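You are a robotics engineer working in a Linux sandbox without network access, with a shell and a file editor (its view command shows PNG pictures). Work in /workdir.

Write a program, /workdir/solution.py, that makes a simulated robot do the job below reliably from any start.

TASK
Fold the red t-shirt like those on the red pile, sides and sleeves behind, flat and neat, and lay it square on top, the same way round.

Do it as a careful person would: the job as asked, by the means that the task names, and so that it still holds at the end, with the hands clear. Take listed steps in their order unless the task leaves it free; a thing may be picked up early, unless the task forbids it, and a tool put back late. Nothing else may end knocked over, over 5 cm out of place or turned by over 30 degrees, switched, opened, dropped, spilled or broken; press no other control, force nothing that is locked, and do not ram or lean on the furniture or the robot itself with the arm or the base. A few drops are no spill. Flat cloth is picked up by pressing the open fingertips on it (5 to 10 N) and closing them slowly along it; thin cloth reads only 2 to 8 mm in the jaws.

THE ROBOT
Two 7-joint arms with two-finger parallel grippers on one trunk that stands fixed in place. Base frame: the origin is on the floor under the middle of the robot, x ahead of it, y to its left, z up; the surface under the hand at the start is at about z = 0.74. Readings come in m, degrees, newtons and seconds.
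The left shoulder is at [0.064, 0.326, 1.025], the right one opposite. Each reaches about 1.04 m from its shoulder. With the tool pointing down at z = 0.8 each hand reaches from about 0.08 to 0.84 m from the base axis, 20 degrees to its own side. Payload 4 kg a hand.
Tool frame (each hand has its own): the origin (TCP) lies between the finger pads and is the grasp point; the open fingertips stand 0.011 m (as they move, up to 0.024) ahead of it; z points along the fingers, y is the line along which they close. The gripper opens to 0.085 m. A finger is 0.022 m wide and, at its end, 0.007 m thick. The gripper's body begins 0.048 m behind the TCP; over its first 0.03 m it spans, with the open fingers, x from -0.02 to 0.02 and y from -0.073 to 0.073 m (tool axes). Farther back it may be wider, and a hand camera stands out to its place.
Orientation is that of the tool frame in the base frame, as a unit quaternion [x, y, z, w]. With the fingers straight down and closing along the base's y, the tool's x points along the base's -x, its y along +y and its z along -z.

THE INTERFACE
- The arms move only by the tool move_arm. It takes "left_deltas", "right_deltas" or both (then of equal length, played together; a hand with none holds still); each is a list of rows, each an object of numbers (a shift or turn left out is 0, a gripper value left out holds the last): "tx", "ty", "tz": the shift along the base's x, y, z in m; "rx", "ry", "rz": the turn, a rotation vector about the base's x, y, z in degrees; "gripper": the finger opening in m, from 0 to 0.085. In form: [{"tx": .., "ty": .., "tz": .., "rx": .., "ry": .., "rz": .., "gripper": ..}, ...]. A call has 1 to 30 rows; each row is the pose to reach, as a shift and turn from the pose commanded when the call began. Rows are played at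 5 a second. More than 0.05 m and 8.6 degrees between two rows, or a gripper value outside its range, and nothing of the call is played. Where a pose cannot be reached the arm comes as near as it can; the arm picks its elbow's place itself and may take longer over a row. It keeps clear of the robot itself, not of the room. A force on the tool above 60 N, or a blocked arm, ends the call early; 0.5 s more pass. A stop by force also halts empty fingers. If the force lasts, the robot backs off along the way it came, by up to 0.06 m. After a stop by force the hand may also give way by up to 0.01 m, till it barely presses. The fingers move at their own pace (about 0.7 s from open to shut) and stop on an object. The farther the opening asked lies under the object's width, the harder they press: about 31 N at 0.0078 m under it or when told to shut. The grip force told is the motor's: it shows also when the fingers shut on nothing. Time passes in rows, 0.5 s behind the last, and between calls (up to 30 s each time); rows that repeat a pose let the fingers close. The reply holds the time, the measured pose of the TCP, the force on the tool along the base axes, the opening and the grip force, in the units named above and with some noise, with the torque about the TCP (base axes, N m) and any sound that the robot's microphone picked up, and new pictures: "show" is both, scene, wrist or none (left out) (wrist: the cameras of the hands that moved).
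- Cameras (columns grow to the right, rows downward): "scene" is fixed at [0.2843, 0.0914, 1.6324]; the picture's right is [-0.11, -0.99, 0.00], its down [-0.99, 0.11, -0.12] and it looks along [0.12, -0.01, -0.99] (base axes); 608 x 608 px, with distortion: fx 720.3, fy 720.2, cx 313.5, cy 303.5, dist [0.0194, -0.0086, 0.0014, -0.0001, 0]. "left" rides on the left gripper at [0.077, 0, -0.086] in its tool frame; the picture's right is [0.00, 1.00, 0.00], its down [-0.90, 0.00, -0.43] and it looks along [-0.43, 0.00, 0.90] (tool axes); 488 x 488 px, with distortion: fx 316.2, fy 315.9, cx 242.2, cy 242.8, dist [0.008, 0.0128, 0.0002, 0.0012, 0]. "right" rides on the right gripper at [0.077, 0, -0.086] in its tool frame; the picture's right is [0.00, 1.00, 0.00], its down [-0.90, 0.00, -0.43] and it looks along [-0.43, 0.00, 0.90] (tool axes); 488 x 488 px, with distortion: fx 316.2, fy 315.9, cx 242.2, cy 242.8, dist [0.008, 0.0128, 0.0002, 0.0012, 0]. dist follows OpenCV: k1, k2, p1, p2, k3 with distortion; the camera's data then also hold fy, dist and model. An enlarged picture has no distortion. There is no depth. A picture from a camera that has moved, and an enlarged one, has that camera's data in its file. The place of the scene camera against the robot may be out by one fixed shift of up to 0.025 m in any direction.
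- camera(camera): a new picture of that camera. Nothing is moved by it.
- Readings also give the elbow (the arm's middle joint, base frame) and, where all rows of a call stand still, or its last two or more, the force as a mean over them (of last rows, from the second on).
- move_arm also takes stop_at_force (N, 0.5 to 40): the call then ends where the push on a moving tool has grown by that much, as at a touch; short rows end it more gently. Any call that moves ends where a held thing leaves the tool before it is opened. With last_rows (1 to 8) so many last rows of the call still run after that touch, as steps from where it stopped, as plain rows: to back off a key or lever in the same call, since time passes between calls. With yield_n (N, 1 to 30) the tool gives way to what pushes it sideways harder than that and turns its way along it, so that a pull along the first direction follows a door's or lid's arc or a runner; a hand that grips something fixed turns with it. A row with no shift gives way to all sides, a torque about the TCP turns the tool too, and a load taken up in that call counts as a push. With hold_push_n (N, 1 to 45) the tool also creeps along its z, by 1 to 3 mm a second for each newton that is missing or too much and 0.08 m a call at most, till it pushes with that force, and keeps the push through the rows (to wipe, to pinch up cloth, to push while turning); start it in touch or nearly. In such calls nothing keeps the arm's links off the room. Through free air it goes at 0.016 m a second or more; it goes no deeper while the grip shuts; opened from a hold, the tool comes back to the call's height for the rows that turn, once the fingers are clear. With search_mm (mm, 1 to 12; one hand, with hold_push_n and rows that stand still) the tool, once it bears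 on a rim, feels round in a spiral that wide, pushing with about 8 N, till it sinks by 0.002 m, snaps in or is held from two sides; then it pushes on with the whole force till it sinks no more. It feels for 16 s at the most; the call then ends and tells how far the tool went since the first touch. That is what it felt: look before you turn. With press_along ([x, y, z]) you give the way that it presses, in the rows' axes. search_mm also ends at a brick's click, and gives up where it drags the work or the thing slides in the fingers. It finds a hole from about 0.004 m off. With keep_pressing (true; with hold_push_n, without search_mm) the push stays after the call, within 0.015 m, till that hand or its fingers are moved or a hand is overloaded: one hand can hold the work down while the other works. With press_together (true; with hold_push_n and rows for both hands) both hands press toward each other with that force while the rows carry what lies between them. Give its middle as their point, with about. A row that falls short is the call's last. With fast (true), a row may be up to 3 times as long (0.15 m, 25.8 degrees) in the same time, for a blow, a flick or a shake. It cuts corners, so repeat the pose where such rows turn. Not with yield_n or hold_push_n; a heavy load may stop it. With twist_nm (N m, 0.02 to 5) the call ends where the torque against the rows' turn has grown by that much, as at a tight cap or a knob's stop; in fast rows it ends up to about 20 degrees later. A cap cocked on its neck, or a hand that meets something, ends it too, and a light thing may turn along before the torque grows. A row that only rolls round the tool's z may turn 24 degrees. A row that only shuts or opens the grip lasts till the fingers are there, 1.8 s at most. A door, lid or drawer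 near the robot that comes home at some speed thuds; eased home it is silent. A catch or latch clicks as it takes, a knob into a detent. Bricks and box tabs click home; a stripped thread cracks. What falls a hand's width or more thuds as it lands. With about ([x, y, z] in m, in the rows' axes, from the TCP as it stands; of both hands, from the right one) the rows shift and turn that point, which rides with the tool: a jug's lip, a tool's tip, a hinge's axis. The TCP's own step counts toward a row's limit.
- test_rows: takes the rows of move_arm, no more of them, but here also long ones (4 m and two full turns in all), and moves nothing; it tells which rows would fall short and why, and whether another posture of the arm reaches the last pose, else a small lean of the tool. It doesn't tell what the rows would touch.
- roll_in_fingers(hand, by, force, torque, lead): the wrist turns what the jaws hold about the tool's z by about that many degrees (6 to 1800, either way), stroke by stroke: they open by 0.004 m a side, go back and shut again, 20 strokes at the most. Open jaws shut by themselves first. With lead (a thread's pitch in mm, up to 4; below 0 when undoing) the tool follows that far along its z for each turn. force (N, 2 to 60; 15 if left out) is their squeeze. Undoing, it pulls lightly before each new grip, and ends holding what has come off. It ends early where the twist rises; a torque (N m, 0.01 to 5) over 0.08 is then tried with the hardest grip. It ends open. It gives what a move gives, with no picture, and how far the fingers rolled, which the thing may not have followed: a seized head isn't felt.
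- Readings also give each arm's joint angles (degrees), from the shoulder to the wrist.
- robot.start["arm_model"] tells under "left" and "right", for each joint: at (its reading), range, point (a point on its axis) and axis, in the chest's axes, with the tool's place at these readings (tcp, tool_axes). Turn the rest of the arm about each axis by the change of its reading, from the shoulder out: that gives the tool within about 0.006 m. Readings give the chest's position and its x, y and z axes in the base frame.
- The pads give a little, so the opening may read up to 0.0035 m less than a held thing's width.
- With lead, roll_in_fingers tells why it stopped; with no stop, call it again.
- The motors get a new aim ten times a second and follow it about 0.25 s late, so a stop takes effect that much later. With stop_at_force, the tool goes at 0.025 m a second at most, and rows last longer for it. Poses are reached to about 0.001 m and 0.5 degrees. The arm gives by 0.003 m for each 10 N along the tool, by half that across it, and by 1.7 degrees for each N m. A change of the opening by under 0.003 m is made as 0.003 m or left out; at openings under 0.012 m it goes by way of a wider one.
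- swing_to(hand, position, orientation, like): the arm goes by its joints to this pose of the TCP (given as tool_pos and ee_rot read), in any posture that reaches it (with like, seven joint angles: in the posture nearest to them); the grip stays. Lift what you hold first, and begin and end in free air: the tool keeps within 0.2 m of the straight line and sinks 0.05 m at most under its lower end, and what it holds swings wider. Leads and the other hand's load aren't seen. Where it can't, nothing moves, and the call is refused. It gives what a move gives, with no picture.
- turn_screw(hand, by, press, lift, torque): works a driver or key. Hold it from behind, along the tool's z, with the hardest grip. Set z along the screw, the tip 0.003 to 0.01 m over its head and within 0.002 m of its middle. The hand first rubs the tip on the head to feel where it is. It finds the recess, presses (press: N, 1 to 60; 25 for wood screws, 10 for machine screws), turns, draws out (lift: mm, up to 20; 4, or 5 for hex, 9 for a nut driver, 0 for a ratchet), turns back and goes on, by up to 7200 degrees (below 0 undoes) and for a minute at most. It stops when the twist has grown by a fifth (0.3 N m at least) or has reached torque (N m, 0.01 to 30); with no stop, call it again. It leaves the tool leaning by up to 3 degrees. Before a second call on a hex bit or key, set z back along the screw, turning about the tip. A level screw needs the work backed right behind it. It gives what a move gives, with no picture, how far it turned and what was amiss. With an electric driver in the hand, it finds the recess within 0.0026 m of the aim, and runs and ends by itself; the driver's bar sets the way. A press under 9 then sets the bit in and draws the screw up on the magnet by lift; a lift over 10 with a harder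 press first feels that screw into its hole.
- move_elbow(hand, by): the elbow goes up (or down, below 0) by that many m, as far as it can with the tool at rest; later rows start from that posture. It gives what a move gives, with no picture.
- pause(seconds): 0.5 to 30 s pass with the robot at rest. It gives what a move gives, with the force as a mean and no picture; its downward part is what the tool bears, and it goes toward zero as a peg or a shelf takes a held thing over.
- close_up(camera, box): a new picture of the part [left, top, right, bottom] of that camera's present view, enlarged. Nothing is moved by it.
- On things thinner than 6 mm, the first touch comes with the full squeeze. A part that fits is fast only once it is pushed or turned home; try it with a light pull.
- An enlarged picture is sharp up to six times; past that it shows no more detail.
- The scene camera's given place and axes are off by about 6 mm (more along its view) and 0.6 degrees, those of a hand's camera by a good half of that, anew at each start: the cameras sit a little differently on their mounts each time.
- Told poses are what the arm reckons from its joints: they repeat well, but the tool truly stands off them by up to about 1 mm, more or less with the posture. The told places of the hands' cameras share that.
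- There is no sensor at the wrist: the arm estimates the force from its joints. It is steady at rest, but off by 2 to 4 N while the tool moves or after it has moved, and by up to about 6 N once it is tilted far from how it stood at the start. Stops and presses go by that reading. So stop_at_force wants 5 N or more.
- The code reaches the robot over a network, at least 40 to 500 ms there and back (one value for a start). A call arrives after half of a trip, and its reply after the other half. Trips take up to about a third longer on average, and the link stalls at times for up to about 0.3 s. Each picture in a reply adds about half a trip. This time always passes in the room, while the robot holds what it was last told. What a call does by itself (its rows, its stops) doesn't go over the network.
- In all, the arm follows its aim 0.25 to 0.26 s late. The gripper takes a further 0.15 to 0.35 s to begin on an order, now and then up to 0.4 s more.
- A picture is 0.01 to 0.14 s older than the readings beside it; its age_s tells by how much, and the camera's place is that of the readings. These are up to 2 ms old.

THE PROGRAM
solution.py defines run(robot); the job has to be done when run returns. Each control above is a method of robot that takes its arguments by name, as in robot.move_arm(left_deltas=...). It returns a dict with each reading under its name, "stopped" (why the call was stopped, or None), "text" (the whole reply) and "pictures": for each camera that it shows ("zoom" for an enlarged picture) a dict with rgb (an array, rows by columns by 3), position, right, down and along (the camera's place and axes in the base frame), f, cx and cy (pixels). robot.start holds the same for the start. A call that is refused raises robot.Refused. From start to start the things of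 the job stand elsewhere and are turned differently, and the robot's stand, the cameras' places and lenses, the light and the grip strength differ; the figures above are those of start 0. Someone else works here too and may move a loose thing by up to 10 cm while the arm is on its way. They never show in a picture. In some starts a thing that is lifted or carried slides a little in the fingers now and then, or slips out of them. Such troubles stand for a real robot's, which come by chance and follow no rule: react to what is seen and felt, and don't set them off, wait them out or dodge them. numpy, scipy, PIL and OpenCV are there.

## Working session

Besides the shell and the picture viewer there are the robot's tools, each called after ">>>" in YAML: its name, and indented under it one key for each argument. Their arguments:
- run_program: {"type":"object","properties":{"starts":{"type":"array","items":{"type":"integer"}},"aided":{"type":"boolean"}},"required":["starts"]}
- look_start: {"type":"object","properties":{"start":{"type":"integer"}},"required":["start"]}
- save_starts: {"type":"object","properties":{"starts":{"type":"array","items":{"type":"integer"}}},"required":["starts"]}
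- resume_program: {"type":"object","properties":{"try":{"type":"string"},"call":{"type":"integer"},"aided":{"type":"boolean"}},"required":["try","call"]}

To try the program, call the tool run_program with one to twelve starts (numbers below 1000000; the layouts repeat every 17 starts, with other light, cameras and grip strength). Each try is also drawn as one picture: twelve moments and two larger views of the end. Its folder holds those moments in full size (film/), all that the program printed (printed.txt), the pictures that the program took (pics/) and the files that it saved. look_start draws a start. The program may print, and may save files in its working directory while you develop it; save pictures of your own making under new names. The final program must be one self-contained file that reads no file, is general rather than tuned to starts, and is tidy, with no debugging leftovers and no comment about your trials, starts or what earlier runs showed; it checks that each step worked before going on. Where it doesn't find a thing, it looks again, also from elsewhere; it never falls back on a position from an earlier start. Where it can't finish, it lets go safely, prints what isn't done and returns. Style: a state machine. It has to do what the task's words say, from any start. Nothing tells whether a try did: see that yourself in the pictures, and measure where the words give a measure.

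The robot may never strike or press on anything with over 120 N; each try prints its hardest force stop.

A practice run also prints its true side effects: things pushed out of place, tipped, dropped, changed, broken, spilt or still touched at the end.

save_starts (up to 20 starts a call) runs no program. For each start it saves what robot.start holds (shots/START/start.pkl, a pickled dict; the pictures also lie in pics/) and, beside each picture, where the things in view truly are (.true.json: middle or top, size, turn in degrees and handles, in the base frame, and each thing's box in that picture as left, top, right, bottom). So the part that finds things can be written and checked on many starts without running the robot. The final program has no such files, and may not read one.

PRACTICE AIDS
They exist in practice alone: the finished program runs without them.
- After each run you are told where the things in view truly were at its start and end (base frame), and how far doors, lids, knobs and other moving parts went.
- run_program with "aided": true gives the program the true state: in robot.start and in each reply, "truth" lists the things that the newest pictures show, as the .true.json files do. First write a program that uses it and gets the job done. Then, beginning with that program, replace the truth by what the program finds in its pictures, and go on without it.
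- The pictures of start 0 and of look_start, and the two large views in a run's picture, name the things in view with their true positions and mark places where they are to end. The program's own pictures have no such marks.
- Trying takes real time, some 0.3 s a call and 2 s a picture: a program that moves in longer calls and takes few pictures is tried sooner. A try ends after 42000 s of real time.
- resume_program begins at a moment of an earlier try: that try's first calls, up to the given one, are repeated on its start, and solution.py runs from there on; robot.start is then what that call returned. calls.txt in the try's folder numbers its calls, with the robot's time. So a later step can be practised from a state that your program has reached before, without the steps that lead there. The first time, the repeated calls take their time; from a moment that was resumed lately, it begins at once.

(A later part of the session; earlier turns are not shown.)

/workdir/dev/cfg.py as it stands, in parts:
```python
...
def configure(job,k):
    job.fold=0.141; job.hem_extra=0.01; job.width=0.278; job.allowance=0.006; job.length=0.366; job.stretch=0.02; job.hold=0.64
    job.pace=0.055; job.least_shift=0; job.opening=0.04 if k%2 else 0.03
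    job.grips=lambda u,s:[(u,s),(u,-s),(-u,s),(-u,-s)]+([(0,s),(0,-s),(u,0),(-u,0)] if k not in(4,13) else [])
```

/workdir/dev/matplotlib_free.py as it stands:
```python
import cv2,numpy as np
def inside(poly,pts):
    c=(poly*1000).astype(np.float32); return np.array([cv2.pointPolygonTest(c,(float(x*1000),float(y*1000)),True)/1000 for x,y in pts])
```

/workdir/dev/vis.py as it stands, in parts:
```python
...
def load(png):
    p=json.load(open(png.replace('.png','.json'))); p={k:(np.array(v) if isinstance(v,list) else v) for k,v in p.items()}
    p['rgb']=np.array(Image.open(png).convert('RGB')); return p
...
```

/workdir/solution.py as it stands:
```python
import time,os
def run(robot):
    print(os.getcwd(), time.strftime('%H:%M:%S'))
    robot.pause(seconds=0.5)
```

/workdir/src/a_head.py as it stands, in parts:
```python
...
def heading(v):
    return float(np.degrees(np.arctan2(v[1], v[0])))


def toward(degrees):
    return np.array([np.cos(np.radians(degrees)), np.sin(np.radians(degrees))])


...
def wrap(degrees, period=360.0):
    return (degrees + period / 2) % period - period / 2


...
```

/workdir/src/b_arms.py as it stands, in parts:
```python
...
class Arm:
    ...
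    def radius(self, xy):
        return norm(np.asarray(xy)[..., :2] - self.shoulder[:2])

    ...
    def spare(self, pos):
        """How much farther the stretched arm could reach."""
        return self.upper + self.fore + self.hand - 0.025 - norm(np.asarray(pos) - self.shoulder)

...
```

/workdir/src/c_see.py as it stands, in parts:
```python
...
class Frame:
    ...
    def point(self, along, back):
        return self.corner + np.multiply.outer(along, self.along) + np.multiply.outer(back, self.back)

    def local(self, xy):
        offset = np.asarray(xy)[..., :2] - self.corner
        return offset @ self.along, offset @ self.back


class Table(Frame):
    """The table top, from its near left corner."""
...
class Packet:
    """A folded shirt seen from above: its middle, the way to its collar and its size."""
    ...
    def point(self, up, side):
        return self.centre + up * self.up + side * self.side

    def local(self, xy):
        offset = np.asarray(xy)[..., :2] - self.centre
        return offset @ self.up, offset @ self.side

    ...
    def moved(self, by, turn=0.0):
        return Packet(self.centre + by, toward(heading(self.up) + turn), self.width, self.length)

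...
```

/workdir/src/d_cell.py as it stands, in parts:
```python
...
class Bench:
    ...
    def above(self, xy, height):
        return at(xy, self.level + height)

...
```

```bash
cd /workdir; cp dev/solution_010.py solution.py; cp -r src dev/src_v4; cat /tmp/lanes.py; sed -n 1,119p dev/fake.py | cut -c1-220
```

```text
import sys,pickle,glob
exec(open('/workdir/solution.py').read())
class R: start=pickle.load(open('/workdir/shots/0/start.pkl','rb'))
def job_for(k):
    f=[x for r in ('008','009') for x in sorted(glob.glob(f'/workdir/runs/{r}_start{k}/state_*'))[1:2]]
    j=Job(R); configure(j,k)
    if f:
        d=pickle.load(open(f[0],'rb'))[0]
        def dec(v):
            o=object.__new__(globals()[v[1]]); vars(o).update(v[2]); return o
        j.table=dec(d['table']); j.pile=dec(d['pile'])
    else:
        w=[l for l in open(f'/workdir/runs/009_start{k}/log.txt') if l.startswith('table')][0].replace('[',' ').replace(']',' ').split()
        j.table=Table(np.array([float(w[1]),float(w[2])]),toward(float(w[3])),float(w[4])); j.pile=Packet([float(w[6]),float(w[7])],toward(float(w[8])+90),float(w[9]),float(w[10]))
    return j
if __name__=='__main__':
  for k in range(17):
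    j=job_for(k); out=[]
    for a in ((-1,0.68,0.56,0.76),(1,0.64,0.53,0.85),(-1,0.64,0.53,0.85)):
        l,t=j.plan_lane(*a); out.append((*l.corner.round(2).tolist(),round(heading(l.back)),round(float(t),2)))
    g=j.nearest_lay(); st=j.half_holds(l.point(0,0.16),l.along); en=j.half_holds(g.point(-0.17,0),g.up); turn=wrap(heading(g.up)-heading(l.along))
    print(k,out,'shift',round(norm(g.centre-j.pile.centre),2),[round(j.turning_yaw(h,st[h],en[h],l.back,turn)) for h in HANDS])
"""crude stand-in robot: PBD sheet without self-collision, painter's renderer"""
import numpy as np, cv2, pickle, sys, os
from scipy.spatial.transform import Rotation as R
from scipy import sparse
from matplotlib_free import inside
class Refused(Exception): pass
LAY={3:((0.21,0.6),0,(0.536,-0.39,-96),(0.41,0.039)),0:((0.206,0.695),0,(0.555,-0.39,-90),(0.426,0.16)),1:((0.36,0.748),0,(0.704,-0.206,-108),(0.609,0.198)),2:((0.258,0.25),0,(0.589,-0.77,-73),(0.509,-0.376)),4:((0.207,0
HALF=np.array([(0,0),(0.23,0),(0.23,0.41),(0.26,0.395),(0.345,0.52),(0.21,0.625),(0.072,0.68),(0,0.667)])
if os.path.exists('/workdir/dev/half.npy'): HALF=np.load('/workdir/dev/half.npy')
class Fake:
    Refused=Refused
    def __init__(s,k):
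        st=pickle.load(open('/workdir/shots/0/start.pkl','rb')); s.start=st; s.t=0
        c,a,s.pile,heap=LAY[k]; s.c=np.array(c); a=np.radians(a); s.b=np.array([np.cos(a),np.sin(a)]); s.a=np.array([s.b[1],-s.b[0]])
        s.P={h:np.array(st[h+'_tool_pos']) for h in('left','right')}; s.R={h:R.from_quat(st[h+'_ee_rot']) for h in s.P}; s.G={h:0.085 for h in s.P}; s.held={h:None for h in s.P}
        from scipy.spatial import Delaunay
        poly=np.vstack([HALF,(HALF*[-1,1])[-2:0:-1]]); pts=[]
        for p,q in zip(poly,np.roll(poly,-1,0)):
            n=max(1,int(round(np.linalg.norm(q-p)/0.035))); pts+=[p+(q-p)*i/n for i in range(n)]
        g=np.array([(x+0.0175*(j%2),y) for j,y in enumerate(np.arange(0.03,0.8,0.03)) for x in np.arange(-0.525,0.5,0.035)])
        U=np.vstack([pts,g[inside(poly,g)>0.018]]); T=Delaunay(U).simplices; s.T=T[inside(poly,U[T].mean(1))>0.002]; s.U=U
        E=np.unique(np.sort(np.vstack([s.T[:,[0,1]],s.T[:,[1,2]],s.T[:,[0,2]]]),1),axis=0); s.L=np.linalg.norm(U[E[:,0]]-U[E[:,1]],axis=1)
        n=len(U); s.A=sparse.csr_matrix((np.r_[np.ones(len(E)),-np.ones(len(E))],(np.r_[np.arange(len(E)),np.arange(len(E))],np.r_[E[:,0],E[:,1]])),(len(E),n)); s.K=(s.A.T@s.A).toarray(); s.inv={}
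        r=U-[0,0.5]; d=np.linalg.norm(r,axis=1); th=np.arctan2(r[:,1],r[:,0])
        s.X=np.c_[heap[0]+0.1-d*0.35+0.02*np.sin(d*30),heap[1]+0.2*d*np.sin(3*th),0.745+0.12*d*(1+np.cos(3*th))*.5]; d=np.linalg.norm(U-[0.23*(1 if k%2 else -1),0],axis=1); s.X=np.c_[heap[0]-0.13+0.3*d+0.01*np.sin(40*d),
    def flat(s,c,ang):
        a=np.radians(ang); up=np.array([np.cos(a),np.sin(a)]); out=np.array([up[1],-up[0]])
        s.X=np.c_[c+s.U[:,:1]*out+(s.U[:,1:]-0.34)*up,np.full(len(s.U),0.742)]; s.V=s.X*0; s.layer[:]=0; s.awake=0
    def floor(s,X):
        o=X[:,:2]-s.c; on=(o@s.b>0)&(o@s.a>0)&(X[:,2]>0.70); p=s.pilelocal(X[:,:2]); onp=(np.abs(p[:,0])<0.186)&(np.abs(p[:,1])<0.143)
        return np.where(onp,0.781,np.where(on,0.742,0.0))
    def pilelocal(s,xy):
        a=np.radians(s.pile[2]+90); u=np.array([np.cos(a),np.sin(a)]); o=xy-s.pile[:2]; return np.stack([o@u,o@[-u[1],u[0]]],-1)
    def step(s,dt):
        pins={}
        for h,v in s.held.items():
            if v is not None:
                for i,o in zip(*v): pins[i]=s.P[h]+s.R[h].apply([0,0,0.02])+o
        s.awake=1.0 if pins else s.awake-dt
        if s.awake<=0: return
        key=tuple(sorted(pins)); m=0.004; w=np.zeros(len(s.X)); w[list(key)]=50
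        if key not in s.inv: s.inv={key:np.linalg.inv(s.K+np.diag(m+w))}
        tgt=s.X*0
        for i,p in pins.items(): tgt[i]=p
        s.V*=0.9; s.V[:,2]-=9.8*dt; Y=s.X+s.V*dt; X=Y.copy(); fl=s.floor(s.X); lam=X*0
        for it in range(14):
            D=s.A@X; D*=(s.L/np.maximum(np.linalg.norm(D,axis=1),1e-9))[:,None]
            X=s.inv[key]@(s.A.T@D+m*(Y+lam)+w[:,None]*tgt)
            n=np.maximum(lam[:,2]+(fl-X[:,2]),0); t=lam[:,:2]-(X-s.X)[:,:2]; tn=np.linalg.norm(t,axis=1); lam=np.c_[t*np.minimum(1,0.6*n/np.maximum(tn,1e-9))[:,None],n]
        X[:,2]=np.maximum(X[:,2],fl); s.V=(X-s.X)/dt; s.X=X; s.clock+=dt; s.layer[X[:,2]>fl+0.015]=s.clock
    def reply(s,show=(),stopped=None):
        r={'time_s':s.t,'stopped':stopped,'text':'','pictures':{h:s.render(h) for h in show}}
        for h in s.P: r.update({h+'_tool_pos':s.P[h].tolist(),h+'_ee_rot':s.R[h].as_quat().tolist(),h+'_width':max(s.G[h],0.004 if s.held[h] else 0),h+'_contact_force':[0,0,0],h+'_grip_force':0,h+'_joint angles':[0]})
        return r
    def render(s,h):
        p=dict(position=s.P[h]+s.R[h].apply([0.077,0,-0.086]),right=s.R[h].apply([0,1,0]),down=s.R[h].apply([-0.903,0,-0.43]),along=s.R[h].apply([-0.43,0,0.903]),f=316.,cx=243.,cy=243.)
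        u,v=np.meshgrid((np.arange(488)-243)/316,(np.arange(488)-243)/316); d=p['along']+u[...,None]*p['right']+v[...,None]*p['down']
        def hit(z): return (p['position']+d*((z-p['position'][2])/np.minimum(d[...,2:],-1e-3)))[...,:2]
        im=np.zeros((488,488,3),np.uint8)+np.uint8([90,62,55]); o=hit(0.74)-s.c; im[(o@s.b>0)&(o@s.a>0)&(o@s.a<1.5)]=(170,165,150); im[(o@s.b>0.78)]=(215,215,215)
        for z in(0.75,0.765,0.779):
            q=s.pilelocal(hit(z)); im[(np.abs(q[...,0])<0.172)&(np.abs(q[...,1])<0.136)&(q[...,0]<np.interp(np.abs(q[...,1]),[0,0.072,0.136],[0.158,0.172,0.145]))]=(140,58,50)
        im[(np.abs(q[...,0]+0.02)<0.03)&(np.abs(q[...,1])<0.06)]=(200,190,170)
        o=s.X-p['position']; z=o@p['along']; uv=np.c_[o@p['right'],o@p['down']]/np.maximum(z,1e-3)[:,None]*316+243
        N=np.cross(s.X[s.T[:,1]]-s.X[s.T[:,0]],s.X[s.T[:,2]]-s.X[s.T[:,0]]); C=s.U[s.T].mean(1)
        for i in np.argsort(s.layer[s.T].mean(1)+s.X[s.T,2].mean(1)):
            t=s.T[i]
            if z[t].min()<0.03: continue
            front=N[i]@o[t[0]]<0; pr=front and abs(C[i,0])<0.06 and abs(C[i,1]-0.475)<0.03
            cv2.fillConvexPoly(im,np.round(uv[t]*8).astype(np.int32),(200,190,170) if pr else (140,58,50),shift=3)
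        p['rgb']=im; return p
    def swing_to(s,hand,position,orientation,like=None):
        s.P[hand]=np.array(position); s.R[hand]=R.from_quat(orientation); s.t+=7; return s.reply()
    def camera(s,camera): return s.reply([camera])
    def pause(s,seconds):
        for i in range(int(seconds*50)): s.step(0.02)
        s.t+=seconds; return s.reply()
    def move_arm(s,left_deltas=None,right_deltas=None,show='none',fast=False,stop_at_force=None,**kw):
        D={h:d for h,d in(('left',left_deltas),('right',right_deltas)) if d}; assert len({len(d) for d in D.values()})==1; n=len(next(iter(D.values()))); assert n<=30
        W={h:[(s.P[h],s.R[h],s.G[h])]+[(s.P[h]+[r['tx'],r['ty'],r['tz']],R.from_rotvec([r['rx'],r['ry'],r['rz']],degrees=True)*s.R[h],r['gripper']) for r in d] for h,d in D.items()}
        for h,w in W.items():
            for a,b in zip(w,w[1:]):
                if np.linalg.norm(a[0]-b[0])>(0.15 if fast else 0.05) or np.degrees((a[1]*b[1].inv()).magnitude())>(25.8 if fast else 8.6): raise Refused('row too long')
                sh=np.array([0.06,0.33 if h=='left' else -0.33,1.025])
                if np.linalg.norm(b[0]-b[1].apply([0,0,0.31])-sh)>0.733: print('   OUT OF REACH',h,b[0].round(2))
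        stop=None
        for k in range(n):
            for i in range(1,11):
                for h,w in W.items(): s.P[h]=w[k][0]+(w[k+1][0]-w[k][0])*i/10; s.R[h]=w[k+1][1]
                s.step(0.02)
                if stop_at_force:
                    for h in W:
                        z=s.R[h].apply([0,0,1]); tip=s.P[h]+z*(np.sqrt(0.0578**2-(s.G[h]/2-0.0054)**2)-0.0333)
                        if tip[2]-0.011*np.hypot(*z[:2])<s.floor(tip[None])[0]: stop='push'
                    if all(s.held.values()) and np.linalg.norm(s.P['left']-s.P['right'])>np.linalg.norm(s.U[s.held['left'][0][0]]-s.U[s.held['right'][0][0]]): stop='push'
                if stop: break
            s.t+=0.2
            if stop: break
            if np.linalg.norm(s.P['left']-s.P['right'])<0.16: print('   HANDS CLOSE',s.P['left'].round(2),s.P['right'].round(2))
            for h,w in W.items():
                g=w[k+1][2]
                if g==0 and s.G[h]>0:
                    tip=s.P[h]+s.R[h].apply([0,0,0.02]); d=np.linalg.norm((s.X-tip)[:,:2],axis=1)+(np.abs(s.X[:,2]-tip[2])>0.08); i=np.argsort(d)[:1]; i=i[d[i]<0.03]
                    if len(i): s.held[h]=(list(i),[np.zeros(3)])
                if g>0.01: s.held[h]=None
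                s.G[h]=g
        for i in range(30): s.step(0.02)
        s.t+=0.7
        return s.reply(list(D) if show in('wrist','both') else (),stop)
if __name__=='__main__':
    src=open('/workdir/solution.py').read()
    for k in map(int,sys.argv[1:]):
        d=f'/tmp/fake_start{k}'; os.system(f'rm -rf {d}; mkdir {d}'); os.chdir(d); g={}; exec(compile(src,'/workdir/solution.py','exec'),g); f=Fake(k)
        if os.environ.get('FLAT'):
            old=g['Job'].take_corner
            def take_corner(job,f=f):
                lane,_=job.plan_lane(1,0.62,0.53,0.85); job.spot=lane.point(0,-0.2); f.flat(job.spot,g['heading'](lane.along)); return job.inspect
            g['Job'].take_corner=take_corner
            g['Job'].sides=lambda job,shirt:[s for s in g['find_sides'](shirt) if s.doubt<0.02]
        g['run'](f); print(k,'done',round(f.t))
```

```bash
cd /workdir; cat > dev/layouts.py <<'E'
import sys,pickle,glob
exec(open('/workdir/solution.py').read())
class R: start=pickle.load(open('/workdir/shots/0/start.pkl','rb'))
def job_for(k):
    j=Job(R); configure(j,k)
    w=[l for r in('010','008','009') for f in glob.glob(f'/workdir/runs/{r}_start{k}/log.txt') for l in open(f) if l.startswith('table')][0].replace('[',' ').replace(']',' ').split()
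    j.table=Table(np.array([float(w[1]),float(w[2])]),toward(float(w[3])),float(w[4])); j.pile=Packet([float(w[6]),float(w[7])],toward(float(w[8])+90),float(w[9]),float(w[10]))
    return j
E
cat > /tmp/z.py <<'E'
exec(open('/workdir/dev/layouts.py').read())
for k in range(17):
    j=job_for(k); A=j.arms['left']
    out=[]
    for s in np.arange(0,0.61,0.1):
        p=j.pile.moved(-s*j.table.along)
        out.append(round(min(A.spare(j.above(p.point(0.11,side),h)) for side,h in((-0.03,0.45),(-0.15,0.34))),2))
    print(k,j.table.corner.round(2),round(heading(j.table.back)),'pile local',np.round(j.table.local(j.pile.centre),2),round(wrap(heading(j.pile.up)-heading(j.table.back))),[float(x) for x in out], round(j.arms['right'].radius(j.pile.point(0,-0.145)),2))
print(A.upper,A.fore,A.hand,A.shoulder)
E
python3 /tmp/z.py
```

```text
0 [0.21 0.69] 0 pile local [1.08 0.35] -1 [-0.04, 0.04, 0.12, 0.19, 0.25, 0.31, 0.36] 0.53
1 [0.36 0.75] 0 pile local [0.96 0.35] -18 [0.02, 0.08, 0.15, 0.2, 0.24, 0.25, 0.26] 0.6
2 [0.26 0.25] 0 pile local [1.02 0.33] 16 [-0.37, -0.28, -0.2, -0.12, -0.04, 0.03, 0.1] 0.81
3 [0.21 0.6 ] 0 pile local [0.99 0.33] -7 [-0.03, 0.05, 0.13, 0.2, 0.27, 0.33, 0.38] 0.5
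4 [0.2 0.3] 0 pile local [1.03 0.28] -8 [-0.31, -0.22, -0.13, -0.04, 0.05, 0.13, 0.21] 0.68
5 [0.21 0.7 ] 0 pile local [0.98 0.28] -7 [0.09, 0.17, 0.25, 0.32, 0.38, 0.43, 0.46] 0.42
6 [0.31 0.72] 0 pile local [1.06 0.35] -20 [-0.05, 0.03, 0.1, 0.17, 0.23, 0.27, 0.3] 0.57
7 [0.25 1.05] 0 pile local [1.06 0.27] 21 [0.26, 0.31, 0.35, 0.38, 0.4, 0.4, 0.36] 0.55
8 [0.25 0.55] 0 pile local [0.94 0.33] -2 [-0.06, 0.02, 0.1, 0.17, 0.23, 0.29, 0.33] 0.56
9 [0.26 0.56] 0 pile local [1.1  0.27] -8 [-0.15, -0.07, 0.02, 0.1, 0.18, 0.25, 0.32] 0.57
10 [0.36 0.45] 0 pile local [1.11 0.32] 19 [-0.32, -0.24, -0.16, -0.09, -0.02, 0.05, 0.1] 0.81
11 [0.21 0.7 ] 0 pile local [0.96 0.28] -16 [0.11, 0.19, 0.27, 0.34, 0.41, 0.45, 0.47] 0.39
12 [0.21 0.49] 0 pile local [0.94 0.28] 9 [-0.05, 0.03, 0.11, 0.19, 0.26, 0.32, 0.38] 0.52
13 [0.22 0.4 ] 0 pile local [0.97 0.29] -6 [-0.16, -0.08, 0.01, 0.09, 0.17, 0.24, 0.31] 0.57
14 [0.3  0.49] 0 pile local [0.98 0.27] 20 [-0.12, -0.04, 0.03, 0.1, 0.17, 0.23, 0.28] 0.63
15 [0.78 0.14] -45 pile local [1.   0.26] 13 [-0.26, -0.2, -0.15, -0.11, -0.08, -0.05, -0.03] 0.55
16 [0.36 0.65] 0 pile local [1.07 0.31] -4 [-0.14, -0.06, 0.01, 0.08, 0.14, 0.2, 0.24] 0.64
0.4208613192014681 0.31439292294833865 0.3095003231016084 [0.06   0.33   1.0246]
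```

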